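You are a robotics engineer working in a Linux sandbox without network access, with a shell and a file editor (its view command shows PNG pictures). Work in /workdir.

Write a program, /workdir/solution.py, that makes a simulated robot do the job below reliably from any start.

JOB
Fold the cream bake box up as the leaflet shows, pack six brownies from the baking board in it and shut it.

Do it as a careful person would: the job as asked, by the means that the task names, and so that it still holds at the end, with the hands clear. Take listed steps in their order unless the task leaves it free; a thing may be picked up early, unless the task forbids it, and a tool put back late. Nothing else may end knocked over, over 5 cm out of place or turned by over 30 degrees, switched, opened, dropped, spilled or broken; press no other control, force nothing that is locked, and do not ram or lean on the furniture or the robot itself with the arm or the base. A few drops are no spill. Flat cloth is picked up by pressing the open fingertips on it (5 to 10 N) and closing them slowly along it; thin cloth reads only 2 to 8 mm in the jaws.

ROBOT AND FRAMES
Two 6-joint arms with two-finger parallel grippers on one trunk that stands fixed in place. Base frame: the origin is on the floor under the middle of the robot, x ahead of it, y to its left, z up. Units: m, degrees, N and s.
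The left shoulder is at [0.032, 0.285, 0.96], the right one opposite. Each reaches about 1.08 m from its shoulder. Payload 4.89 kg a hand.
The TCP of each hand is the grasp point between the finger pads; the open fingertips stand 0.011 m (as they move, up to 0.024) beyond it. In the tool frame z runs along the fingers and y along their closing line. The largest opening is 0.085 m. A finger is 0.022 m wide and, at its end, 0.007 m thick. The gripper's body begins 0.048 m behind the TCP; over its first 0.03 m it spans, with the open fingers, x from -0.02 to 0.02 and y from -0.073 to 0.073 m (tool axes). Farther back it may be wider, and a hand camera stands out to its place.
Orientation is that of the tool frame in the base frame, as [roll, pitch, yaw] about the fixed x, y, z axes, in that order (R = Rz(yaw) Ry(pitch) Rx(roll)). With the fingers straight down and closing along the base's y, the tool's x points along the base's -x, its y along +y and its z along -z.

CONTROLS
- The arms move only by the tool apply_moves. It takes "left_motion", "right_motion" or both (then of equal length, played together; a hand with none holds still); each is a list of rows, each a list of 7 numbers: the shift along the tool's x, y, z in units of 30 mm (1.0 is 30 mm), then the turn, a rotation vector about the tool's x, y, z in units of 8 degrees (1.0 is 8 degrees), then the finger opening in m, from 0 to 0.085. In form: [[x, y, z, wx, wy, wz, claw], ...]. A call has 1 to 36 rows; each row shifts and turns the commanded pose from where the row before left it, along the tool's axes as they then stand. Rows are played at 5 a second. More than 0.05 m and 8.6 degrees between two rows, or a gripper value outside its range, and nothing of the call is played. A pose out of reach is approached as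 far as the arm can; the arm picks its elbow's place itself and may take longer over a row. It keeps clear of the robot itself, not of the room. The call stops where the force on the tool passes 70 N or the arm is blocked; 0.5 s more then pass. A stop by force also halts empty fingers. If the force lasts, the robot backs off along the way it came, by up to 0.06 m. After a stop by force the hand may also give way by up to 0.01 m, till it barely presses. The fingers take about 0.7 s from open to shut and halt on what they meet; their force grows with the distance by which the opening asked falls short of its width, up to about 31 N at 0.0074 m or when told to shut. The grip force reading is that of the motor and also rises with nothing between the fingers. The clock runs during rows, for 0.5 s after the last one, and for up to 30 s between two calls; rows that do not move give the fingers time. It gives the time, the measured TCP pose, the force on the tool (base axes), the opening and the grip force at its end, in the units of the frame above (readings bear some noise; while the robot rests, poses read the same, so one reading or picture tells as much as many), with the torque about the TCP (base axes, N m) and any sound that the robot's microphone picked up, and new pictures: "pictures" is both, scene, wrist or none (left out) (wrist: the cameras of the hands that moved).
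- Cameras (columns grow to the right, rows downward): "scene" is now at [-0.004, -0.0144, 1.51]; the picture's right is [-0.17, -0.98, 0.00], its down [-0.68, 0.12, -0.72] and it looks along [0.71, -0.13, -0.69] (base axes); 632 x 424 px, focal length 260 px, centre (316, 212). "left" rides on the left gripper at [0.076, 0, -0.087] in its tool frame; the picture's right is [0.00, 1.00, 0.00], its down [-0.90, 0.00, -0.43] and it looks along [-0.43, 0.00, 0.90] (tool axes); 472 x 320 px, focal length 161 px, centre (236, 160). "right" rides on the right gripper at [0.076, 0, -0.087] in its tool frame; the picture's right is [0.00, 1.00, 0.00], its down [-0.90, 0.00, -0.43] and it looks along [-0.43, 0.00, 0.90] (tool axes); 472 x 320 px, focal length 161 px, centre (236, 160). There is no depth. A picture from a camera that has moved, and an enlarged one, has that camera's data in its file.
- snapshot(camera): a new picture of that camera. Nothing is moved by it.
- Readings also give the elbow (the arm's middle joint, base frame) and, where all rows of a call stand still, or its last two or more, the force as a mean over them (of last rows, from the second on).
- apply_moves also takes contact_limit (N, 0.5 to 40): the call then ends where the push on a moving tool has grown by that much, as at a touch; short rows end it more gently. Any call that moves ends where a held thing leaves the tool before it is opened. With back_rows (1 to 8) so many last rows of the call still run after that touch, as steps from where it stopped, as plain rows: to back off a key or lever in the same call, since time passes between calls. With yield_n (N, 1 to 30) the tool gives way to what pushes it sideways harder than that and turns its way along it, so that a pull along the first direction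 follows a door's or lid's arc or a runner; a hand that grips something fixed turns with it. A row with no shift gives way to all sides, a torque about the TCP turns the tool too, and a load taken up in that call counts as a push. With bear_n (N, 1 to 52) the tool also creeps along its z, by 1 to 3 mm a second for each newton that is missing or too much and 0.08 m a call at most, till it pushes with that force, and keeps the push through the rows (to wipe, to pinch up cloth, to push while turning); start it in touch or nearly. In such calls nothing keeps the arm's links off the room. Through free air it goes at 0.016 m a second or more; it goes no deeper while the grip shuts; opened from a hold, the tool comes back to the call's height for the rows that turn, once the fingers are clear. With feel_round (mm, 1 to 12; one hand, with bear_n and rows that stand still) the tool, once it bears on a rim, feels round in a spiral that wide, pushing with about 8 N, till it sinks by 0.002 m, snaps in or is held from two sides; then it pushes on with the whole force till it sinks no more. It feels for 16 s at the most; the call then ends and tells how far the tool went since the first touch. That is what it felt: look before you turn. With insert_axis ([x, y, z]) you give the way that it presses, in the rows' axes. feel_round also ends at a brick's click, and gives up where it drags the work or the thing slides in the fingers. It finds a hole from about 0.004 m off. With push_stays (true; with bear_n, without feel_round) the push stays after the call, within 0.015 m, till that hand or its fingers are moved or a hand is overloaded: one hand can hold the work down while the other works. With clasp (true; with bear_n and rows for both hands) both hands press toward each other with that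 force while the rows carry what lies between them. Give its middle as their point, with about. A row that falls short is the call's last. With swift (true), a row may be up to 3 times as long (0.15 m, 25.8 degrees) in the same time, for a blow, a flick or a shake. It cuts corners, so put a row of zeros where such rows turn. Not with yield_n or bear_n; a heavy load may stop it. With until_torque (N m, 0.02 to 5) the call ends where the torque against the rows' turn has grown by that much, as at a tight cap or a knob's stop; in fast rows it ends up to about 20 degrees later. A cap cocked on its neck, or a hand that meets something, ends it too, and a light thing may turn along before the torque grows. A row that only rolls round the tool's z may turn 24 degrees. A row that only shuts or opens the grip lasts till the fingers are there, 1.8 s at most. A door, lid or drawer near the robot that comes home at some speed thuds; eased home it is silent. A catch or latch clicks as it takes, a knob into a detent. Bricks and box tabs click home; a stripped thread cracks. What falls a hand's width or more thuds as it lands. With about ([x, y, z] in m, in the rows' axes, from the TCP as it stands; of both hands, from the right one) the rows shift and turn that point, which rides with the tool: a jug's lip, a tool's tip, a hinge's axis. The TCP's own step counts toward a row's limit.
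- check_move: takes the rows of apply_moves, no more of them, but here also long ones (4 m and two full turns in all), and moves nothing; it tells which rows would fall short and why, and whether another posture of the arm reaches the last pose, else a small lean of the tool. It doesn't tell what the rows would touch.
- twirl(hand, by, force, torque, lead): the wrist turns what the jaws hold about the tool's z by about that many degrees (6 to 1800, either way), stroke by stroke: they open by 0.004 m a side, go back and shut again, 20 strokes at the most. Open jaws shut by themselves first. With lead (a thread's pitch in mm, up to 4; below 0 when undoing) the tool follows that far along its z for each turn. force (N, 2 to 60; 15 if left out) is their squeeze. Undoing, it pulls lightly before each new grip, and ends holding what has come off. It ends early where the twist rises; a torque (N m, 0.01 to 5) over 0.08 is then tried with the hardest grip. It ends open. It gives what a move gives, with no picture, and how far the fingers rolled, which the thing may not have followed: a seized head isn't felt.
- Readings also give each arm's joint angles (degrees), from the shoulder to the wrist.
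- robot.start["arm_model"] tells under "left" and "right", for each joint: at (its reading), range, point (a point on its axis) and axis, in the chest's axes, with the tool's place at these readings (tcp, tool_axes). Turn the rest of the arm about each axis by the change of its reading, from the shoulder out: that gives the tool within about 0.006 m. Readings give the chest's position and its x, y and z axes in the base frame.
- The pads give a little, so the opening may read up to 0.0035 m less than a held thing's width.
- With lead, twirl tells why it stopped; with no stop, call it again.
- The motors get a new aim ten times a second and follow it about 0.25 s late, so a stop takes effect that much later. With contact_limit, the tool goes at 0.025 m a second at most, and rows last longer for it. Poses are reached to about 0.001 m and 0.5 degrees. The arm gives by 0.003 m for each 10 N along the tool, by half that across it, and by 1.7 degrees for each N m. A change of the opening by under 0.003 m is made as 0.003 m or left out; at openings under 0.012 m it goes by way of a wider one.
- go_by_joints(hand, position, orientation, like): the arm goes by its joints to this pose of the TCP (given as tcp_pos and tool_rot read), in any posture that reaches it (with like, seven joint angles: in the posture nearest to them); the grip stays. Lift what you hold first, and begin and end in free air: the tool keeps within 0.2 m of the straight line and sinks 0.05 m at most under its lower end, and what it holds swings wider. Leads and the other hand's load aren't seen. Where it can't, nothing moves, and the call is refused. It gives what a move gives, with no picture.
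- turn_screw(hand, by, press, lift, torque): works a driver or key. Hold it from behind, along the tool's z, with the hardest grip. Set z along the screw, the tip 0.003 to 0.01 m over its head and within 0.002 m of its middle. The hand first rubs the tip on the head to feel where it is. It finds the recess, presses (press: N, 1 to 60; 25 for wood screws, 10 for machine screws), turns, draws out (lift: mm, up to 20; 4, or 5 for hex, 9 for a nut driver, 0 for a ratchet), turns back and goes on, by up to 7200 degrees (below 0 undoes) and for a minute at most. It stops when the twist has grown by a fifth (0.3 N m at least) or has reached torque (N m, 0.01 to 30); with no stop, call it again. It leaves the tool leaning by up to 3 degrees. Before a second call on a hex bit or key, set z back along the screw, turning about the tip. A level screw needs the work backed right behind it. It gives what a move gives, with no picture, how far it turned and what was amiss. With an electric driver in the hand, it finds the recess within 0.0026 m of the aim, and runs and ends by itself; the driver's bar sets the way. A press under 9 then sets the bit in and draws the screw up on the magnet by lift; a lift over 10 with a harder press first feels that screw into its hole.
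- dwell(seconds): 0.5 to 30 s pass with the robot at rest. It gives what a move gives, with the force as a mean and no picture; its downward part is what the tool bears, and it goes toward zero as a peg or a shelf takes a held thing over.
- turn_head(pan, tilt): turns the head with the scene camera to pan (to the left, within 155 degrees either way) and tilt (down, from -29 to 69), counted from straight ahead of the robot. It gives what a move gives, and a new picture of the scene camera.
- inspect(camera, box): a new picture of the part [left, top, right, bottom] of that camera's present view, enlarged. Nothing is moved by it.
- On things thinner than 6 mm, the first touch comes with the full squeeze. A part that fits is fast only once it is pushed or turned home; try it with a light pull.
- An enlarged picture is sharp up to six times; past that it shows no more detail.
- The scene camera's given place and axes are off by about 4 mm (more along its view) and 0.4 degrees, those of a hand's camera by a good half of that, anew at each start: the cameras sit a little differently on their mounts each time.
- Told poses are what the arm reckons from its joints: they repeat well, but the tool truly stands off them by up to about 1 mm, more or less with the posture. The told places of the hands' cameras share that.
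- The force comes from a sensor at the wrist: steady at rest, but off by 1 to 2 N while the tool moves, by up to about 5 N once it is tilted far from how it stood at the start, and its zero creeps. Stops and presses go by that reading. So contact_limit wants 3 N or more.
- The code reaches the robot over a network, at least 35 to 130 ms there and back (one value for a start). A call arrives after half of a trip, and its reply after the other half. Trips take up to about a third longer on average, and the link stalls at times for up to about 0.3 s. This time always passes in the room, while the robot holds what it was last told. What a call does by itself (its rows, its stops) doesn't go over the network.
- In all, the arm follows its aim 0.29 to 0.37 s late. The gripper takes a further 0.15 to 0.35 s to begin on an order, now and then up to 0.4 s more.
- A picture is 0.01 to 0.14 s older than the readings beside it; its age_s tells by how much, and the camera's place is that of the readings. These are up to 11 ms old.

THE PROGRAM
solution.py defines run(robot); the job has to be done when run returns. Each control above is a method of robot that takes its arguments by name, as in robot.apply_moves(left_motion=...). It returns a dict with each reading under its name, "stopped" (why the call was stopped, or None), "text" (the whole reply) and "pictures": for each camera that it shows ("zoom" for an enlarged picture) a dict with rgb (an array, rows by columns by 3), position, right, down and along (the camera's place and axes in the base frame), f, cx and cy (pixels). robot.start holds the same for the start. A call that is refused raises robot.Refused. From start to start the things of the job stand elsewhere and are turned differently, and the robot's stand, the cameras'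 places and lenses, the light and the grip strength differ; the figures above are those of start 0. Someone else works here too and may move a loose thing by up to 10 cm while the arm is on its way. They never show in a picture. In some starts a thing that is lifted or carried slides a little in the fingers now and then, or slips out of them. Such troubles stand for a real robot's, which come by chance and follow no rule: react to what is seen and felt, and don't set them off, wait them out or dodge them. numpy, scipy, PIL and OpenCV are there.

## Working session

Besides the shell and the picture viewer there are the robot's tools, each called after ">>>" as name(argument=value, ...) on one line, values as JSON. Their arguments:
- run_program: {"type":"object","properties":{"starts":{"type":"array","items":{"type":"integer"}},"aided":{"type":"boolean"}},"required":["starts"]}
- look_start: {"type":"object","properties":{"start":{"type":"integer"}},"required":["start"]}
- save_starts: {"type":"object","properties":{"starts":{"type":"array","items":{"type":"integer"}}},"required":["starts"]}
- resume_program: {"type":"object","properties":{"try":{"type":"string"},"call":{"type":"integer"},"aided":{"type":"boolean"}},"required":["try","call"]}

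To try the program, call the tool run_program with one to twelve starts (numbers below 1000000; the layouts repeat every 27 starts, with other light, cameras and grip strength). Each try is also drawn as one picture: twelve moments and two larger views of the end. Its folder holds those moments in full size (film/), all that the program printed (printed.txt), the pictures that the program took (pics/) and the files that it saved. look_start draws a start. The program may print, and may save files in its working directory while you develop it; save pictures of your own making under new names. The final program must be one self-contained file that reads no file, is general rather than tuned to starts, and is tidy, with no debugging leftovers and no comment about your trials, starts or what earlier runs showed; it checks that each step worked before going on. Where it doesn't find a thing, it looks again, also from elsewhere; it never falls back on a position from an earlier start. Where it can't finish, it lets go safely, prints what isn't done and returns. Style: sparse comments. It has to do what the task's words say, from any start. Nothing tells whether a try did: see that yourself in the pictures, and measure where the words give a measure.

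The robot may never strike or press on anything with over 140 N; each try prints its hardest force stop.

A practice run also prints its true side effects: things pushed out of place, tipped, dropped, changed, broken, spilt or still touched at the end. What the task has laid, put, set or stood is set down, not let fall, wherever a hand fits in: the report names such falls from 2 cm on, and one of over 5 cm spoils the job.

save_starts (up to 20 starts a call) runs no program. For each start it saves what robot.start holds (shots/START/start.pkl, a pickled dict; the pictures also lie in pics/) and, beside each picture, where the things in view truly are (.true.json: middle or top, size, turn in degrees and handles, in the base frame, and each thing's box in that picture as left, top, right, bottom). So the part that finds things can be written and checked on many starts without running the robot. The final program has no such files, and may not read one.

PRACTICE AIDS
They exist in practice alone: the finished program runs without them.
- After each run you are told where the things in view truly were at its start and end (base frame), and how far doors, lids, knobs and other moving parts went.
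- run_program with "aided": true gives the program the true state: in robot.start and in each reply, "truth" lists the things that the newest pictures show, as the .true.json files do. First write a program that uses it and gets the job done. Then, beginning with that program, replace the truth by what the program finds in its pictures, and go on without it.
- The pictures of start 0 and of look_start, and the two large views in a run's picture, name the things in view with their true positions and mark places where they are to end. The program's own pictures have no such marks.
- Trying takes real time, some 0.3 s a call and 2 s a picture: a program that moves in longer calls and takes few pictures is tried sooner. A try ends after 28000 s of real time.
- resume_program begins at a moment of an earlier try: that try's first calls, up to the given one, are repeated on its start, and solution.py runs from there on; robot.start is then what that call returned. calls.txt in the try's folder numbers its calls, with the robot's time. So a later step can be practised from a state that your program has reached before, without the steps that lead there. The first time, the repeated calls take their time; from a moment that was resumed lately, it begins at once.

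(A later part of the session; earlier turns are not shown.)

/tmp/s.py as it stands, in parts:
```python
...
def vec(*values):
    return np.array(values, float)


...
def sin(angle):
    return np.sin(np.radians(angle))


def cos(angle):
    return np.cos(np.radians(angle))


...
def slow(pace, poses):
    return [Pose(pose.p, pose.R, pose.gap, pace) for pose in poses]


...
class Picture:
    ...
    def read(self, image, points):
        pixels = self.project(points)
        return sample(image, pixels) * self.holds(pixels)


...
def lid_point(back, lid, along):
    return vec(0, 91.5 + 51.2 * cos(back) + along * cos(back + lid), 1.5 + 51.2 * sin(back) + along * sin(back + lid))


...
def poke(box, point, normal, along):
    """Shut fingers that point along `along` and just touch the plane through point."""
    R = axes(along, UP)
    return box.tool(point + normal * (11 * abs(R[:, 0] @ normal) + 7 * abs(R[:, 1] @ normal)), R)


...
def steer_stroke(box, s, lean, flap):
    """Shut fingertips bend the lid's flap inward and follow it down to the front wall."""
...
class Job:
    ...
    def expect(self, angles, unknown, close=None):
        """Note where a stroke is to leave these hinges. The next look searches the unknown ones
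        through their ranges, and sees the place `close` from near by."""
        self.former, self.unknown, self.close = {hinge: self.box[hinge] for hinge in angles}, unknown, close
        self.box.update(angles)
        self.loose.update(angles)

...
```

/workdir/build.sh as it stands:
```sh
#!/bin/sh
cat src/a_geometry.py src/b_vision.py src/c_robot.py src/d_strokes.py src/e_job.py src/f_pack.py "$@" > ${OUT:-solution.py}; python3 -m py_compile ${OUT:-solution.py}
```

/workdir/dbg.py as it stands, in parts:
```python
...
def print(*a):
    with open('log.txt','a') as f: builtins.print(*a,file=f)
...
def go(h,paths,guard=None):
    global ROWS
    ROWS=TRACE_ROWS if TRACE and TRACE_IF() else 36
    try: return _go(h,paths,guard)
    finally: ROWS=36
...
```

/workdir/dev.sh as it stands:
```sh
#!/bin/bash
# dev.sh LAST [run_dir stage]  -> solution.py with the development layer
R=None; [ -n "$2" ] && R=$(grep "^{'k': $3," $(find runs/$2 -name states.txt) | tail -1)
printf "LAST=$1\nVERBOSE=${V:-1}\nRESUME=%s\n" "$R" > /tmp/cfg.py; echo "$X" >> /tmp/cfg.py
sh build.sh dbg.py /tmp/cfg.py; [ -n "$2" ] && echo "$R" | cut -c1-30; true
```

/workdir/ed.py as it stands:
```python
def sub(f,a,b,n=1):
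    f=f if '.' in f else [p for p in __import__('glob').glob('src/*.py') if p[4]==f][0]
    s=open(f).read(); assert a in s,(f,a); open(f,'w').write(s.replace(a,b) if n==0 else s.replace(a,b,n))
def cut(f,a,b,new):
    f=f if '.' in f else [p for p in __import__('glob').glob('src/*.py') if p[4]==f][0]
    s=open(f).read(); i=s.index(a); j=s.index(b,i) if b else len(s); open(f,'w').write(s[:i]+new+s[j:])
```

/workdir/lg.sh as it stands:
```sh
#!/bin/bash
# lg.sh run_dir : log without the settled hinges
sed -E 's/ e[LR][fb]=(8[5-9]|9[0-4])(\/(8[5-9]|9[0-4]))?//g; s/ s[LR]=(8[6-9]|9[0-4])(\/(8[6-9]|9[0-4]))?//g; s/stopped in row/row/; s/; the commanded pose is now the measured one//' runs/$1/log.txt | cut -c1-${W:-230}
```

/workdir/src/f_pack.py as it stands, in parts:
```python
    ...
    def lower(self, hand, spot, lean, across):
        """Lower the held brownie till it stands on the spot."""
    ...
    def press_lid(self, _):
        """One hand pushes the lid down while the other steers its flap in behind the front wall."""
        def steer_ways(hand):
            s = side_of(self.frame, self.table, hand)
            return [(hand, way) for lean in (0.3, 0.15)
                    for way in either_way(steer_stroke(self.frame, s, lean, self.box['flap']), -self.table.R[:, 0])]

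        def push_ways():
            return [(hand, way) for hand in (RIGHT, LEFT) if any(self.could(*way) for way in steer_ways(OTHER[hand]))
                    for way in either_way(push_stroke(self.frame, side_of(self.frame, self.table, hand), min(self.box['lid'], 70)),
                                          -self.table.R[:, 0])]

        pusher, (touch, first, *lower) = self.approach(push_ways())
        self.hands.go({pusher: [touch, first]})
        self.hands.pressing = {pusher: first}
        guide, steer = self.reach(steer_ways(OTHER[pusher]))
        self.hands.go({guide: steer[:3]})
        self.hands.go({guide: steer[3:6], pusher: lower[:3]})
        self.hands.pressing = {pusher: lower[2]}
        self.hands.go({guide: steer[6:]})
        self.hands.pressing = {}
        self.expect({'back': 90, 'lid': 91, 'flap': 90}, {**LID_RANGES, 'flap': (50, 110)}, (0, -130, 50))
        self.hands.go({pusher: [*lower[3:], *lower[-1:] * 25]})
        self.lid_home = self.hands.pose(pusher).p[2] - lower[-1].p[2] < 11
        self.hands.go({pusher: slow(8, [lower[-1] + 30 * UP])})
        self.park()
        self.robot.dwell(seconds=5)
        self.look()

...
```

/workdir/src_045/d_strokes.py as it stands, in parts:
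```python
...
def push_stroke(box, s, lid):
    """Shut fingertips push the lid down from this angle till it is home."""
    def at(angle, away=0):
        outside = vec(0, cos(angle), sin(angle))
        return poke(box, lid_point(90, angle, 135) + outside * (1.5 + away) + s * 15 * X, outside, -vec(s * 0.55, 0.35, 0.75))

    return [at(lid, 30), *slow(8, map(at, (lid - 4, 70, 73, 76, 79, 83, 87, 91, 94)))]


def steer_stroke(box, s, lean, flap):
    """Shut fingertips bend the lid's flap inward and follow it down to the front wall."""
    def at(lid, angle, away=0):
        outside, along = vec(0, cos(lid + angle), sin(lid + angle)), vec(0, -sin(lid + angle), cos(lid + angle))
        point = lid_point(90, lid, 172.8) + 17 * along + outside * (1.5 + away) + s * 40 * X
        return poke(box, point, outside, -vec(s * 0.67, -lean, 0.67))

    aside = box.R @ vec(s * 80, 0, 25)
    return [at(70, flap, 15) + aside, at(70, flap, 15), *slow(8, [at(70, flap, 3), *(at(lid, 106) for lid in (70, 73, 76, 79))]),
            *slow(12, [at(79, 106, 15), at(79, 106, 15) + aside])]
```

```bash
cd /workdir; W=220 bash lg.sh 049_start30 | grep -v force | head -50
```

```text
== 8 shut #388 t=0 real=946
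  #395 t=730 here e=(-0.3,-0.9,-0.2) sup=0.95 d=0.4
  #398 t=735 here e=(-0.3,-0.8,-0.2) sup=0.93 d=0.5
  #404 t=762 look e=(-0.4,-0.5,-0.3) sup=0.90 inner=90/85 back=38/38 lid=0 flap=94 wL=43 wR=42
   #405 ! row 2 (left hand): left
  #412 t=780 here e=(0.3,-1.0,-0.1) sup=0.91 d=1.1
  #416 t=799 look  sup=0.96 back=92 lid=59 flap=94 wL=82 wR=95
  #419 t=808 here e=(0.2,1.6,0.1) sup=0.96 d=0.2
    peek#423 lid=62.2 flap=88.0 x=744.2 y=99.3 yaw=89.8 {'r': ([-28, -3, 160], [0, -1, 1], 0)}
    peek#427 lid=62.2 flap=88.0 x=744.2 y=99.3 yaw=89.8 {'r': ([-28, -11, 148], [0, -1, 1], 0)}
    peek#431 lid=63.1 flap=88.0 x=745.0 y=99.2 yaw=89.3 {'r': ([-28, -17, 136], [1, 0, 2], 0)}
    peek#435 lid=69.2 flap=88.0 x=745.0 y=99.2 yaw=90.0 {'r': ([-28, -25, 123], [0, 0, 3], 0)}
    peek#441 lid=69.3 flap=88.0 x=745.2 y=99.3 yaw=89.8 {'l': ([57, -109, 118], [2, 1, -1], 0), 'r': ([-28, -25, 123], [0, 0, 2], 0)}
    peek#445 lid=69.3 flap=88.5 x=745.2 y=99.3 yaw=89.8 {'l': ([57, -98, 115], [2, 0, -2], 0), 'r': ([-28, -25, 123], [0, -1, 1], 0)}
    peek#450 lid=74.8 flap=98.8 x=742.8 y=98.7 yaw=91.4 {'l': ([57, -96, 102], [3, -1, -2], 0), 'r': ([-28, -29, 110], [1, 1, 4], 0)}
    peek#454 lid=78.5 flap=96.4 x=742.7 y=98.3 yaw=91.6 {'l': ([57, -97, 93], [2, -1, 0], 0), 'r': ([-28, -32, 102], [0, 0, 2], 0)}
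    peek#458 lid=78.6 flap=96.3 x=742.3 y=98.2 yaw=91.8 {'l': ([57, -98, 83], [2, 1, -1], 0), 'r': ([-28, -32, 102], [0, 0, 2], 0)}
    peek#462 lid=78.6 flap=96.3 x=742.3 y=98.2 yaw=91.8 {'l': ([57, -113, 82], [3, 1, -1], 0), 'r': ([-28, -32, 102], [0, 0, 2], 0)}
    peek#466 lid=78.6 flap=96.3 x=742.3 y=98.2 yaw=91.8 {'l': ([80, -113, 89], [3, 1, -2], 0), 'r': ([-28, -32, 102], [0, 0, 2], 0)}
    peek#470 lid=78.6 flap=96.3 x=742.3 y=98.2 yaw=91.8 {'l': ([103, -113, 97], [2, 2, -1], 0), 'r': ([-28, -32, 102], [0, -1, 2], 0)}
    peek#474 lid=78.6 flap=96.3 x=742.3 y=98.2 yaw=91.8 {'l': ([126, -113, 104], [2, 1, -2], 0), 'r': ([-28, -32, 102], [0, -1, 2], 0)}
    peek#479 lid=82.4 flap=95.4 x=742.3 y=98.2 yaw=91.8 {'r': ([-28, -34, 93], [0, 0, 2], 0)}
    peek#483 lid=86.1 flap=93.4 x=742.3 y=98.2 yaw=91.8 {'r': ([-28, -35, 84], [0, 1, 3], 0)}
    peek#487 lid=90.1 flap=90.2 x=742.3 y=98.2 yaw=91.8 {'r': ([-28, -36, 74], [0, -1, 4], 0)}
    peek#491 lid=91.7 flap=89.0 x=742.2 y=98.8 yaw=91.9 {'r': ([-28, -36, 70], [0, 0, 8], 0)}
    peek#495 lid=91.7 flap=89.0 x=742.2 y=98.8 yaw=91.9 {'r': ([-28, -36, 70], [0, 0, 8], 0)}
    peek#499 lid=91.7 flap=88.9 x=742.2 y=98.8 yaw=91.9 {'r': ([-28, -36, 70], [0, 0, 8], 0)}
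    peek#503 lid=91.7 flap=88.9 x=742.2 y=98.8 yaw=91.9 {'r': ([-28, -36, 70], [0, 0, 8], 0)}
    peek#507 lid=91.7 flap=88.9 x=742.1 y=98.4 yaw=92.1 {'r': ([-28, -36, 70], [0, 0, 8], 0)}
    peek#511 lid=91.7 flap=88.8 x=742.1 y=98.4 yaw=92.1 {'r': ([-28, -36, 70], [0, 0, 8], 0)}
    peek#515 lid=91.7 flap=88.8 x=742.1 y=98.4 yaw=92.1 {'r': ([-28, -36, 70], [1, 0, 8], 0)}
    peek#519 lid=91.7 flap=88.8 x=742.1 y=98.4 yaw=92.1 {'r': ([-28, -36, 70], [1, 0, 8], 0)}
    peek#523 lid=91.7 flap=88.7 x=742.1 y=98.4 yaw=92.1 {'r': ([-28, -36, 70], [0, 0, 8], 0)}
    peek#527 lid=91.7 flap=88.7 x=742.1 y=98.4 yaw=92.1 {'r': ([-28, -36, 70], [0, 0, 8], 0)}
    peek#531 lid=91.7 flap=88.7 x=742.1 y=98.4 yaw=92.1 {'r': ([-28, -36, 70], [1, 0, 8], 0)}
    peek#535 lid=91.7 flap=88.7 x=742.1 y=98.4 yaw=92.1 {'r': ([-28, -36, 70], [0, 0, 8], 0)}
    peek#539 lid=91.7 flap=88.6 x=742.1 y=98.4 yaw=92.1 {'r': ([-28, -36, 70], [0, 0, 8], 0)}
  #539 home short=1.8 F=[0.4 0.4 8.2]
    peek#543 lid=91.7 flap=88.6 x=742.1 y=98.4 yaw=92.1 {'r': ([-29, -36, 81], [0, -1, 1], 0)}
    peek#547 lid=91.7 flap=88.6 x=742.1 y=98.4 yaw=92.1 {'r': ([-29, -36, 97], [0, -1, 1], 0)}
  #555 t=875 look e=(-0.4,-2.0,-0.6) sup=0.80 inner=90/85 back=88 lid=89/92 flap=110/89 wL=77/88 wR=95/88
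  #557 t=883 look130  sup=0.89 back=92 lid=84 flap=110 wL=77 wR=95
== end #557 t=883 real=1294
```

```bash
cd /workdir; cat > /tmp/e.py <<'EOF'
import sys; sys.path.insert(0,'/workdir')
from ed import *
sub('d',"(lid - 4, 70, 73, 76, 79, 83, 87, 91, 94)","(lid - 4, 73, 76, 79, 83, 87, 91, 94)")
cut('d',"def steer_stroke(",None,'''def steer_stroke(box, s, lean):
    """Shut fingertips just above the front wall bend the lid's flap inward while it comes down."""
    def at(lid, flap, away=0):
        hinge, angle = lid_point(90, lid, 172.8), lid + flap
        outside, along = vec(0, cos(angle), sin(angle)), vec(0, -sin(angle), cos(angle))
        point = hinge + along * (66 - hinge[2]) / along[2] + outside * (1.5 + away) + s * 30 * X
        return poke(box, point, outside, -vec(s * 0.67, -lean, 0.67))

    near, clear, aside = at(73, 85, 8), at(79, 108, 18), box.R @ vec(s * 90, 0, 25)
    return [near + aside, near, *slow(6, [at(lid, 108) for lid in (73, 73, 76, 79)]), *slow(12, [clear, clear + aside])]


''')
sub('f',"steer_stroke(self.frame, s, lean, self.box['flap'])","steer_stroke(self.frame, s, lean)")
cut('f',"        self.hands.go({guide: steer[:3]})","        self.lid_home =",'''        self.hands.go({guide: steer[:3]})
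        self.hands.go({guide: steer[3:5], pusher: lower[:2]})
        self.hands.pressing = {pusher: lower[1]}
        self.hands.go({guide: steer[5:]})
        self.hands.pressing = {}
        self.expect({'back': 90, 'lid': 91, 'flap': 90}, {'back': (80, 95), 'lid': (50, 95)}, (0, -130, 50))
        self.hands.go({pusher: lower[2:-1]}, guard=15)
        self.hands.go({pusher: lower[-1:] * 25})
''')
EOF
python3 /tmp/e.py; sed -n '/def press_lid/,/def shut/p' src/f_pack.py
X="TRACE=['back','lid','flap']; TRACE_ROWS=3; TRACE_Z=.87; TRACE_AT=-40; TRACE_IN=('press_lid',); TRACE_CAMS=['scene','left','right']; TRIES=1" bash dev.sh 9 048_start30 8
```

```text
    def press_lid(self, _):
        """One hand pushes the lid down while the other steers its flap in behind the front wall."""
        def steer_ways(hand):
            s = side_of(self.frame, self.table, hand)
            return [(hand, way) for lean in (0.3, 0.15)
                    for way in either_way(steer_stroke(self.frame, s, lean), -self.table.R[:, 0])]

        def push_ways():
            return [(hand, way) for hand in (RIGHT, LEFT) if any(self.could(*way) for way in steer_ways(OTHER[hand]))
                    for way in either_way(push_stroke(self.frame, side_of(self.frame, self.table, hand), min(self.box['lid'], 70)),
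                                          -self.table.R[:, 0])]

        pusher, (touch, first, *lower) = self.approach(push_ways())
        self.hands.go({pusher: [touch, first]})
        self.hands.pressing = {pusher: first}
        guide, steer = self.reach(steer_ways(OTHER[pusher]))
        self.hands.go({guide: steer[:3]})
        self.hands.go({guide: steer[3:5], pusher: lower[:2]})
        self.hands.pressing = {pusher: lower[1]}
        self.hands.go({guide: steer[5:]})
        self.hands.pressing = {}
        self.expect({'back': 90, 'lid': 91, 'flap': 90}, {'back': (80, 95), 'lid': (50, 95)}, (0, -130, 50))
        self.hands.go({pusher: lower[2:-1]}, guard=15)
        self.hands.go({pusher: lower[-1:] * 25})
        self.lid_home = self.hands.pose(pusher).p[2] - lower[-1].p[2] < 11
        self.hands.go({pusher: slow(8, [lower[-1] + 30 * UP])})
        self.park()
        self.robot.dwell(seconds=5)
        self.look()

    def shut(self):
{'k': 8, 'n': 387, 'box': {'x'
```

>>> resume_program(try="048_start30", call=387, aided=true)

```text
start 30: the program ran to its end; ended at 866 s after 117 calls; force stops 0; side effects: none; picture: runs/050_start30/film.png
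truly, at the start (base frame, m): cream bake box middle [0.786, 0.222, 0.741], turned 18.0 degrees; brownie middle [0.729, -0.252, 0.761], turned -165.0 degrees; cream bake box inside top [0.785, 0.224, 0.743], turned 18.0 degrees; brownie middle [0.77, -0.074, 0.761], turned -168.0 degrees; brownie middle [0.803, -0.237, 0.761], turned -168.0 degrees; brownie middle [0.712, -0.171, 0.761], turned -170.0 degrees; brownie middle [0.695, -0.09, 0.761], turned -173.0 degrees; brownie middle [0.786, -0.155, 0.761], turned -168.0 degrees; cream bake box left back ear middle [0.643, 0.298, 0.741], turned to 0.0 degrees (shut 90.0, open 0.0); cream bake box back wall middle [0.749, 0.334, 0.741], turned to -0.0 degrees (shut 90.0, open 0.0); cream bake box left side middle [0.679, 0.187, 0.741], turned to 0.0 degrees (shut 90.0, open 0.0); cream bake box left lid wing middle [0.616, 0.411, 0.741], turned to 0.0 degrees (shut 90.0, open 0.0); cream bake box lid middle [0.714, 0.44, 0.741], turned to 0.0 degrees (shut 90.0, open 0.0); cream bake box right back ear middle [0.856, 0.368, 0.741], turned to 0.0 degrees (shut 90.0, open 0.0); cream bake box right side middle [0.892, 0.257, 0.741], turned to 0.0 degrees (shut 90.0, open 0.0); cream bake box left front ear middle [0.716, 0.076, 0.741], turned to -0.0 degrees (shut 90.0, open 0.0)
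truly, at the end (base frame, m): cream bake box middle [0.745, 0.099, 0.741], turned 90.0 degrees
truly, parts that move: cream bake box left back ear turns from 90 (shut) to 0 (open) degrees: 0 at the start, 0 to 90 on the way, 90 at the end; cream bake box back wall turns from 90 (shut) to 0 (open) degrees: -0 at the start, -0 to 90.5 on the way, 90.5 at the end; cream bake box left side turns from 90 (shut) to 0 (open) degrees: 0 at the start, 0 to 90 on the way, 89.8 at the end; cream bake box left lid wing turns from 90 (shut) to 0 (open) degrees: 0 at the start, 0 to 91.3 on the way, 87.9 at the end; cream bake box lid turns from 90 (shut) to 0 (open) degrees: 0 at the start, -0.8 to 91.7 on the way, 91.7 at the end; cream bake box right back ear turns from 90 (shut) to 0 (open) degrees: 0 at the start, 0 to 89.4 on the way, 89.4 at the end; cream bake box right side turns from 90 (shut) to 0 (open) degrees: 0 at the start, 0 to 90 on the way, 89.9 at the end; cream bake box left front ear turns from 90 (shut) to 0 (open) degrees: -0 at the start, -0 to 89.6 on the way, 89.6 at the end
```

```bash
cd /workdir; W=220 bash lg.sh 050_start30 | grep -v force | awk '{k=$2 $3} k!=p||!/peek/{print} {p=k}' | head -40
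```

```text
== 8 shut #388 t=0 real=1
  #395 t=730 here e=(-0.3,-1.0,-0.2) sup=0.95 d=0.4
  #398 t=735 here e=(-0.2,-0.8,-0.2) sup=0.95 d=0.6
  #404 t=762 look e=(-0.4,-0.5,-0.3) sup=0.90 inner=90/85 back=38/38 lid=0 flap=94 wL=43 wR=42
   #405 ! row 2 (left hand): left
  #412 t=780 here e=(0.3,-1.2,-0.2) sup=0.90 d=1.1
  #416 t=798 look  sup=0.96 back=92 lid=59 flap=94 wL=82 wR=95
  #419 t=809 here e=(0.4,1.6,0.1) sup=0.96 d=0.9
    peek#425 lid=71.8 flap=88.0 x=744.0 y=99.2 yaw=90.0 {'r': ([-28, -27, 117], [0, 1, 3], 0)}
    peek#431 flap=88.0 lid=72.1 x=744.2 y=99.3 yaw=89.8 {'l': ([46, -114, 90], [3, 1, -2], 0), 'r': ([-28, -27, 117], [0, 0, 1], 0)}
    peek#435 flap=102.0 lid=72.1 x=744.2 y=99.3 yaw=89.8 {'l': ([46, -99, 84], [2, 0, -2], 0), 'r': ([-28, -27, 117], [0, -1, 1], 0)}
    peek#441 lid=78.0 flap=96.5 x=744.2 y=99.3 yaw=89.8 {'l': ([58, -115, 82], [2, 1, -2], 0), 'r': ([-29, -32, 103], [0, 0, 3], 0)}
    peek#449 lid=78.1 flap=96.5 x=744.2 y=99.3 yaw=89.8 {'l': ([125, -115, 101], [3, 2, -2], 0), 'r': ([-28, -32, 103], [-1, 0, 2], 0)}
    peek#454 lid=83.9 flap=94.7 x=744.2 y=99.3 yaw=89.8 {'r': ([-28, -34, 89], [0, 0, 3], 0)}
    peek#458 lid=89.9 flap=90.4 x=744.2 y=99.3 yaw=89.8 {'r': ([-28, -36, 74], [0, 1, 4], 0)}
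    peek#462 lid=91.7 flap=89.0 x=744.8 y=99.2 yaw=90.0 {'r': ([-29, -36, 70], [0, 0, 8], 0)}
    peek#474 lid=91.7 flap=88.9 x=744.8 y=99.2 yaw=90.0 {'r': ([-29, -36, 70], [0, 0, 8], 0)}
    peek#486 lid=91.7 flap=88.8 x=744.8 y=99.2 yaw=90.0 {'r': ([-29, -36, 70], [0, 0, 8], 0)}
  #504 t=866 look e=(-0.5,-0.9,-0.5) sup=0.82 inner=90/85 back=88 lid=88/92 flap=90/89 wL=82/88 wR=95/88
== end #504 t=866 real=312
```

```bash
cd /workdir; X="_ss=steer_stroke; MISS=[1]
def steer_stroke(box,s,lean): return [p+box.R@vec(0,-25*MISS[0],0) for p in _ss(box,s,lean)]
_lg=Job.let_go
def let_go(j): MISS[0]=0; _lg(j)
Job.let_go=let_go" bash dev.sh 9 048_start30 8
```

```text
{'k': 8, 'n': 387, 'box': {'x'
```

>>> resume_program(try="048_start30", call=387, aided=true)

```text
start 30: the program ran to its end; ended at 983 s after 109 calls; force stops 0; side effects: none; picture: runs/051_start30/film.png
truly, at the start (base frame, m): cream bake box middle [0.786, 0.222, 0.741], turned 18.0 degrees; brownie middle [0.729, -0.252, 0.761], turned -165.0 degrees; cream bake box inside top [0.785, 0.224, 0.743], turned 18.0 degrees; brownie middle [0.77, -0.074, 0.761], turned -168.0 degrees; brownie middle [0.803, -0.237, 0.761], turned -168.0 degrees; brownie middle [0.712, -0.171, 0.761], turned -170.0 degrees; brownie middle [0.695, -0.09, 0.761], turned -173.0 degrees; brownie middle [0.786, -0.155, 0.761], turned -168.0 degrees; cream bake box left back ear middle [0.643, 0.298, 0.741], turned to 0.0 degrees (shut 90.0, open 0.0); cream bake box back wall middle [0.749, 0.334, 0.741], turned to -0.0 degrees (shut 90.0, open 0.0); cream bake box left side middle [0.679, 0.187, 0.741], turned to 0.0 degrees (shut 90.0, open 0.0); cream bake box left lid wing middle [0.616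, 0.411, 0.741], turned to 0.0 degrees (shut 90.0, open 0.0); cream bake box lid middle [0.714, 0.44, 0.741], turned to 0.0 degrees (shut 90.0, open 0.0); cream bake box right back ear middle [0.856, 0.368, 0.741], turned to 0.0 degrees (shut 90.0, open 0.0); cream bake box right side middle [0.892, 0.257, 0.741], turned to 0.0 degrees (shut 90.0, open 0.0); cream bake box left front ear middle [0.716, 0.076, 0.741], turned to -0.0 degrees (shut 90.0, open 0.0)
truly, at the end (base frame, m): cream bake box middle [0.733, 0.097, 0.741], turned 93.0 degrees; brownie middle [0.777, 0.134, 0.754], turned -178.0 degrees; cream bake box inside top [0.731, 0.097, 0.743], turned 93.0 degrees; brownie middle [0.78, 0.066, 0.754], turned -177.0 degrees; brownie middle [0.726, 0.131, 0.754], turned -177.0 degrees; brownie middle [0.729, 0.063, 0.754], turned -177.0 degrees; brownie middle [0.675, 0.127, 0.754], turned -176.0 degrees; brownie middle [0.679, 0.06, 0.754], turned -177.0 degrees
truly, parts that move: cream bake box left back ear turns from 90 (shut) to 0 (open) degrees: 0 at the start, 0 to 90 on the way, 90 at the end; cream bake box back wall turns from 90 (shut) to 0 (open) degrees: -0 at the start, -0 to 90.5 on the way, 90.5 at the end; cream bake box left side turns from 90 (shut) to 0 (open) degrees: 0 at the start, 0 to 90 on the way, 89.9 at the end; cream bake box left lid wing turns from 90 (shut) to 0 (open) degrees: 0 at the start, 0 to 92.7 on the way, 88 at the end; cream bake box lid turns from 90 (shut) to 0 (open) degrees: 0 at the start, -0.8 to 91.7 on the way, 91.7 at the end; cream bake box right back ear turns from 90 (shut) to 0 (open) degrees: 0 at the start, 0 to 89.4 on the way, 89.4 at the end; cream bake box right side turns from 90 (shut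) to 0 (open) degrees: 0 at the start, 0 to 90.1 on the way, 90 at the end; cream bake box left front ear turns from 90 (shut) to 0 (open) degrees: -0 at the start, -0 to 89.6 on the way, 89.6 at the end
```

```bash
cd /workdir; W=220 bash lg.sh 051_start30 | tail -12; cat runs/048_start*/shows.txt | awk '{c=($1=="scene"?"scene":"hand"); print c, $4, $3}' | sort -k1,1 -k2,2n | awk '{n[$1]++; if(n[$1]<=6) print}' | paste - - - - - -; cat runs/048_start*/shows.txt | sort -k3,3n | head -3;  grep -h shows runs/048_start*/log.txt
```

```text
shutting the lid: row 4 (right hand): the force on the tool changed by as much as was asked; the commanded pose now lies on the row's line, as far along as the tool got; trying again
  #455 t=886 look e=(0.2,1.8,-0.2) sup=0.94 inner=90/85 back=95 lid=70/75 flap=94/86 wL=81/88 wR=88/88
  #458 t=893 here e=(0.3,2.0,0.0) sup=0.95 d=0.8
   #465 ! row 3 (right hand): the force on the tool changed by as much as was asked; the commanded pose now lies on the row's line, as far along as the tool got
   #465 force {'r': [-1, 0, 6]}
shutting the lid: row 3 (right hand): the force on the tool changed by as much as was asked; the commanded pose now lies on the row's line, as far along as the tool got; trying again
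  #474 t=930 look e=(-0.3,1.7,-0.1) sup=0.97 top=90/95 inner=90/84 back=94 lid=71/75 flap=90/88 wL=81/88 wR=88/88
  #477 t=937 here e=(-0.2,2.0,0.2) sup=0.95 d=1.0
   #485 force {'r': [0, 0, 10]}
  #494 t=979 look e=(-0.5,-1.9,-0.2) sup=0.79 top=90/95 inner=90/84 back=88 lid=89/92 flap=90/88 wL=81/88 sR=95 wR=88/88
  #496 t=982 look130  sup=0.96 back=89 lid=87 flap=90 wL=81 wR=88
== end #496 t=982 real=489
hand 0.0 55	hand 0.02 55	hand 0.03 59	hand 0.04 60	hand 0.27 120	hand 0.68 55
scene 0.84 120	scene 0.85 120	scene 0.85 120	scene 0.86 120	scene 0.86 120	scene 0.87 120
right 364 52 0.96
right 382 52 0.93
right 364 53 0.94
  #368 shows right n=60 v=0.04
  #407 shows right n=55 v=0.02
  #426 shows right n=55 v=0.00
  #371 shows right n=59 v=0.03
  #334 shows right n=120 v=0.27
```

```bash
cd /workdir; grep -B3 -A4 shows runs/048_start*/log.txt | grep -v here | sed 's/runs.048_start//; s/.log.txt//' | cut -c1-170; grep -h 'home' runs/048_start*/log.txt | cut -c8-; grep -h 'front=' runs/048_start*/log.txt | grep -v top= | grep -o 'front=[0-9/]*' | tr '\n' ' '
```

```text
27-  #359 hover_over d=(-2.1,0.1,-3) sup=0.81 err=(-0.2,1.9,z0,0)
27-   #363 ! stopped in row 3 (right hand): left
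27:  #368 shows right n=60 v=0.04
27-  #374 t=701 out=2 in (32,-47)0 (-32,-47)0 (32,3)0 (-33,3)0 true (33,-46) (-34,-47) (34,4) (-33,4)
27-  #379 hover_over d=(-1.7,0.6,-4) sup=0.91 err=(-0.1,2.1,z0,0)
27-  #387 straighten d=(1.7,0.8,0) sup=0.52 err=(0.8,2.5,z0,0)
--
27-  #398 hover_over d=(-1.2,-2.1,-2) sup=0.61 err=(-1.7,0.8,z0,1)
27-   #402 ! stopped in row 2 (right hand): left
27:  #407 shows right n=55 v=0.02
27-  #413 t=760 out=1 in (32,-47)0 (-32,-47)0 (32,3)0 (-33,3)0 (33,52)0 true (33,-46) (-34,-47) (34,53) (-33,4)
27-  #418 hover_over d=(-1.5,-2.0,-1) sup=0.56 err=(-2.5,1.1,z0,2)
27:  #426 shows right n=55 v=0.00
27-  #432 t=786 out=1 in (32,-47)0 (-32,-47)0 (32,3)0 (-33,3)0 (33,52)0 true (33,-46) (-34,-47) (35,53) (-33,4)
27-  #437 hover_over d=(-0.3,-2.6,-2) sup=0.57 err=(-0.5,0.8,z0,-0)
27-   #443 ! stopped in row 7 (right hand): left
--
33-   #365 ! stopped in row 2 (right hand): left
33-   #366 ! stopped in row 4 (right hand): left
33:  #371 shows right n=59 v=0.03
33-  #377 t=732 out=2 in (32,-48)0 (-33,-48)0 (33,3)0 (-33,2)0 true (35,-45) (-32,-45) (34,6) (-33,6)
33-  #382 hover_over d=(-1.8,-1.4,4) sup=0.96 err=(1.8,-1.2,z0,0)
33-  #390 straighten d=(2.3,-0.3,0) sup=0.41 err=(5.7,0.0,z0,0)
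--
41-  #325 hover_over d=(-0.4,0.9,0) sup=0.93 err=(78.4,-5.6,z0,3)
41-   #329 ! stopped in row 3 (right hand): left
41:  #334 shows right n=120 v=0.27
41-  #340 t=656 out=5 in (32,-47)0 true (34,-49)
41-  #345 hover_over d=(-0.9,0.6,-0) sup=0.96 err=(78.3,-5.3,z0,4)
41-   #348 ! stopped in row 2 (right hand): left
home short=1.8 F=[ 2.3 -0.4  3.4]
home short=1.6 F=[0.4 0.7 4.8]
home short=1.8 F=[-2.8  0.1  7.4]
home short=1.2 F=[-2.6 -3.1 12.3]
home short=1.0 F=[-1.7  0.9  4.3]
home short=0.9 F=[-1.  -0.3 10.8]
home short=0.5 F=[-0.8  0.3  9.6]
home short=1.0 F=[-4.2 -0.5  3.1]
home short=0.8 F=[-0.6  0.1  8. ]
home short=1.1 F=[-1.8 -0.9  8.3]
home short=1.2 F=[1.5 0.6 3.7]
front=37/38 front=37/37 front=35/36 front=35/36 front=36/36 front=36/37 front=35/36 front=36/36 front=37/37 front=35/36 front=36/37 front=35/36 
```

```bash
cd /workdir; cat build.sh; OUT=/tmp/s.py sh build.sh; awk 'length>120{c++} length>125{print FILENAME":"FNR": "length} END{print c}' /tmp/s.py; python3 -m pyflakes /tmp/s.py 2>&1 | head; python3 - <<'EOF'
import ast,re
src=open('/tmp/s.py').read(); t=ast.parse(src)
names=[n.name for n in ast.walk(t) if isinstance(n,(ast.FunctionDef,ast.ClassDef))]+[x.id for n in t.body if isinstance(n,ast.Assign) for x in ast.walk(n.targets[0]) if isinstance(x,ast.Name)]
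print([n for n in names if len(re.findall(r'\b'+n+r'\b',src))<2])
attrs=set(re.findall(r'self\.(\w+)',src)); print([a for a in attrs if len(re.findall(r'\.'+a+r'\b',src))<2 and a not in names])
EOF
awk 'length>120{print FILENAME":"FNR":"$0}' src/*.py | cut -c5-
```

```text
#!/bin/sh
cat src/a_geometry.py src/b_vision.py src/c_robot.py src/d_strokes.py src/e_job.py src/f_pack.py "$@" > ${OUT:-solution.py}; python3 -m py_compile ${OUT:-solution.py}
/tmp/s.py:181: 130
/tmp/s.py:468: 157
/tmp/s.py:548: 126
/tmp/s.py:839: 129
/tmp/s.py:896: 126
/tmp/s.py:927: 128
/tmp/s.py:1018: 129
/tmp/s.py:1080: 131
/tmp/s.py:1214: 135
/tmp/s.py:1305: 129
/tmp/s.py:1325: 128
/tmp/s.py:1344: 129
/tmp/s.py:1537: 127
/tmp/s.py:1559: 128
/tmp/s.py:1685: 131
/tmp/s.py:1708: 138
37
python3.13: No module named pyflakes
['run', '__add__']
['blue']
b_vision.py:71:        among, points, pixels, sight, along, out, normal = (v[facing] for v in (among, points, pixels, sight, along, out, normal))
b_vision.py:169:        self.red, self.green, self.blue = red, green, blue = red / level, green * tint[0] / level, blue * tint[1] / level
b_vision.py:203:        for outline in np.split(self.project(np.vstack(polygons)), np.cumsum([len(corners) for corners in polygons[:-1]])):
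b_vision.py:358:    rough = search(CARD, guess, picture, (picture.cream + 2 * picture.card + 1.5 * picture.grey) / 3, reach, 180 if reach > 200 else 40, max(10, reach / 15))
b_vision.py:438:    return max((fit(BOARD, board_look, state, [picture], {'x': 20, 'y': 20, 'yaw': 10}, (14, 10, 6, 4)) for state in guesses),
c_robot.py:82:        return Pose(vec(*self.reply[hand + '_tcp_pos']) * 1000, R, np.clip(self.reply[hand + '_finger_gap'] * 1000, 0, 85))
c_robot.py:134:            self.reply = self.robot.apply_moves(**{hand + '_motion': self.rows(hand, path) for hand, path in part.items()},
c_robot.py:161:        self.reply = self.robot.go_by_joints(hand=hand, position=(REST[hand].p / 1000).tolist(), orientation=[180, 0, 180],
d_strokes.py:17:    hover, near, pressed = (box.tool(at + UP * (z + 11 * sin(tilt)), leaning(toward, tilt), gap) for z in (72, 6, -depth))
d_strokes.py:45:        return box.tool(vec(*hinge, 1.5) + side * (edge - 16) + along * radius + under * (1.5 - (finger @ under).min()), R)
d_strokes.py:56:        return box.tool(vec(s * 86.5, t * 88.1, 1.5) + inward * depth + t * Y * along + up * height, axes(-up, inward), gap)
d_strokes.py:75:    twist = [(42, 60, 8, -2), (39, 75, 8, -1), (36, 90, 8, 1), (32, 105, 8, 3), (29, 120, 8, 3), *[(26, 133, 8, 3)] * 17]
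d_strokes.py:85:        touch = (vec(0, -91.5, 1.5) + 51 * front_line(front) + 7 * front_line(front + top) + 1.5 * front_line(total - 90)
d_strokes.py:99:    return [at(*roll[0], 15), *slow(8, [*(at(*values) for values in roll), *shut, *release]), *slow(20, [release[-1] + 75 * UP])]
d_strokes.py:156:        return poke(box, lid_point(90, angle, 135) + outside * (1.5 + away) + s * 15 * X, outside, -vec(s * 0.55, 0.35, 0.75))
e_job.py:15:    return [(hand, either_way(press_stroke(box, at, (table.R @ turn(UP, swing) @ Y * SIDE[hand]) @ box.R, tilt, 44, 16), UP)[0])
e_job.py:36:            for way in either_way(lift_stroke(box, hinge, out, side_of(box, table, hand) * X, rise, *lift), -table.R[:, 0])]
e_job.py:106:        return Pose(pose.p + UP * max(0, max(CARD.points(self.box)[:, 2].max() + 55, TABLE + 110) - pose.p[2]), pose.R, pose.gap)
e_job.py:168:                    if self.could(holder, pin) and self.hands.allowed((holder, self.from_air(pin)), (hand, self.from_air(stroke))):
e_job.py:302:                    pictures += [self.view(hand, self.frame.world((0, along, 0)), *view) for view in ((-65, 300), (0, 170), (65, 300))]
e_job.py:341:        rough, _ = find_table_edge(self.eyes.snap('scene'), Frame(self.box['x'] - 130, self.box['y'], TABLE, 0), 190, 60, 5)
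e_job.py:351:        return min([gap_to(points, self.board, (150, 250))] + [gap_to(points, state, (43, 52)) for state in self.brownies])
e_job.py:393:                    hover, near, pressed = press_stroke(self.frame, (10, 30, 3), -self.table.R[:, 0] @ self.frame.R, tilt, 70, 5)
e_job.py:413:                        stroke = [grip(frames[0], 36, 85), grip(frames[0], 36), *slow(25, [grip(frame, 0) for frame in frames]),
e_job.py:432:        return abs(self.table.local(self.frame.origin)[0] - depth) < 15 and abs(wrap(self.box['yaw'] - self.table.yaw - yaw)) < 8
e_job.py:439:        self.repeat('moving the box', lambda: apart(self.box, at_frame(self.box, goal)) < 12, lambda _: self.carry(goal))
e_job.py:499:                self.fold(lambda box: twist_ways(box, self.table, self.box['front']), TRAY_PIN, {'front': 38, 'top': 49},
e_job.py:539:                    lambda attempt: self.fold(flap_ways(overbend(attempt) - 3), LID_PIN, {'flap': 92}, {'flap': (0, 120)}))
f_pack.py:62:            poses.append(brownie_grip(Frame(x, y, HIGH if near else low, start.yaw + swing * t), lean, across - SQUEEZE))
f_pack.py:66:        """The hand, the grip's frames on the brownie and in the box, its lean and its width; None if there is no way."""
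f_pack.py:71:            for slot, lean, hand, spin, flip in itertools.product(slots, (12, 0, 20, 27), (RIGHT, LEFT), (0, 180), (0, -1, 1)):
f_pack.py:73:                start = Frame(*frame_of(brownie).origin, end.yaw + wrap(brownie['yaw'] + extra - end.yaw, 180) + 180 * flip)
f_pack.py:93:            shift, swing = np.hypot(seen['x'] - brownie['x'], seen['y'] - brownie['y']), wrap(seen['yaw'] - brownie['yaw'], 180)
f_pack.py:166:                    and any(fit_brownie(brownie, picture, 10) for picture in self.from_above(frame_of(brownie).origin, 180)))
f_pack.py:219:                    for way in either_way(push_stroke(self.frame, side_of(self.frame, self.table, hand), min(self.box['lid'], 70)),
f_pack.py:242:        self.repeat('tucking the wings in', lambda: self.box['back'] > 80 and min(self.box[wing] for wing in WINGS) > 68, self.tuck_wings)
f_pack.py:243:        self.repeat('shutting the lid', lambda: self.lid_home and self.box['back'] + self.box['lid'] > 172, self.press_lid)
```

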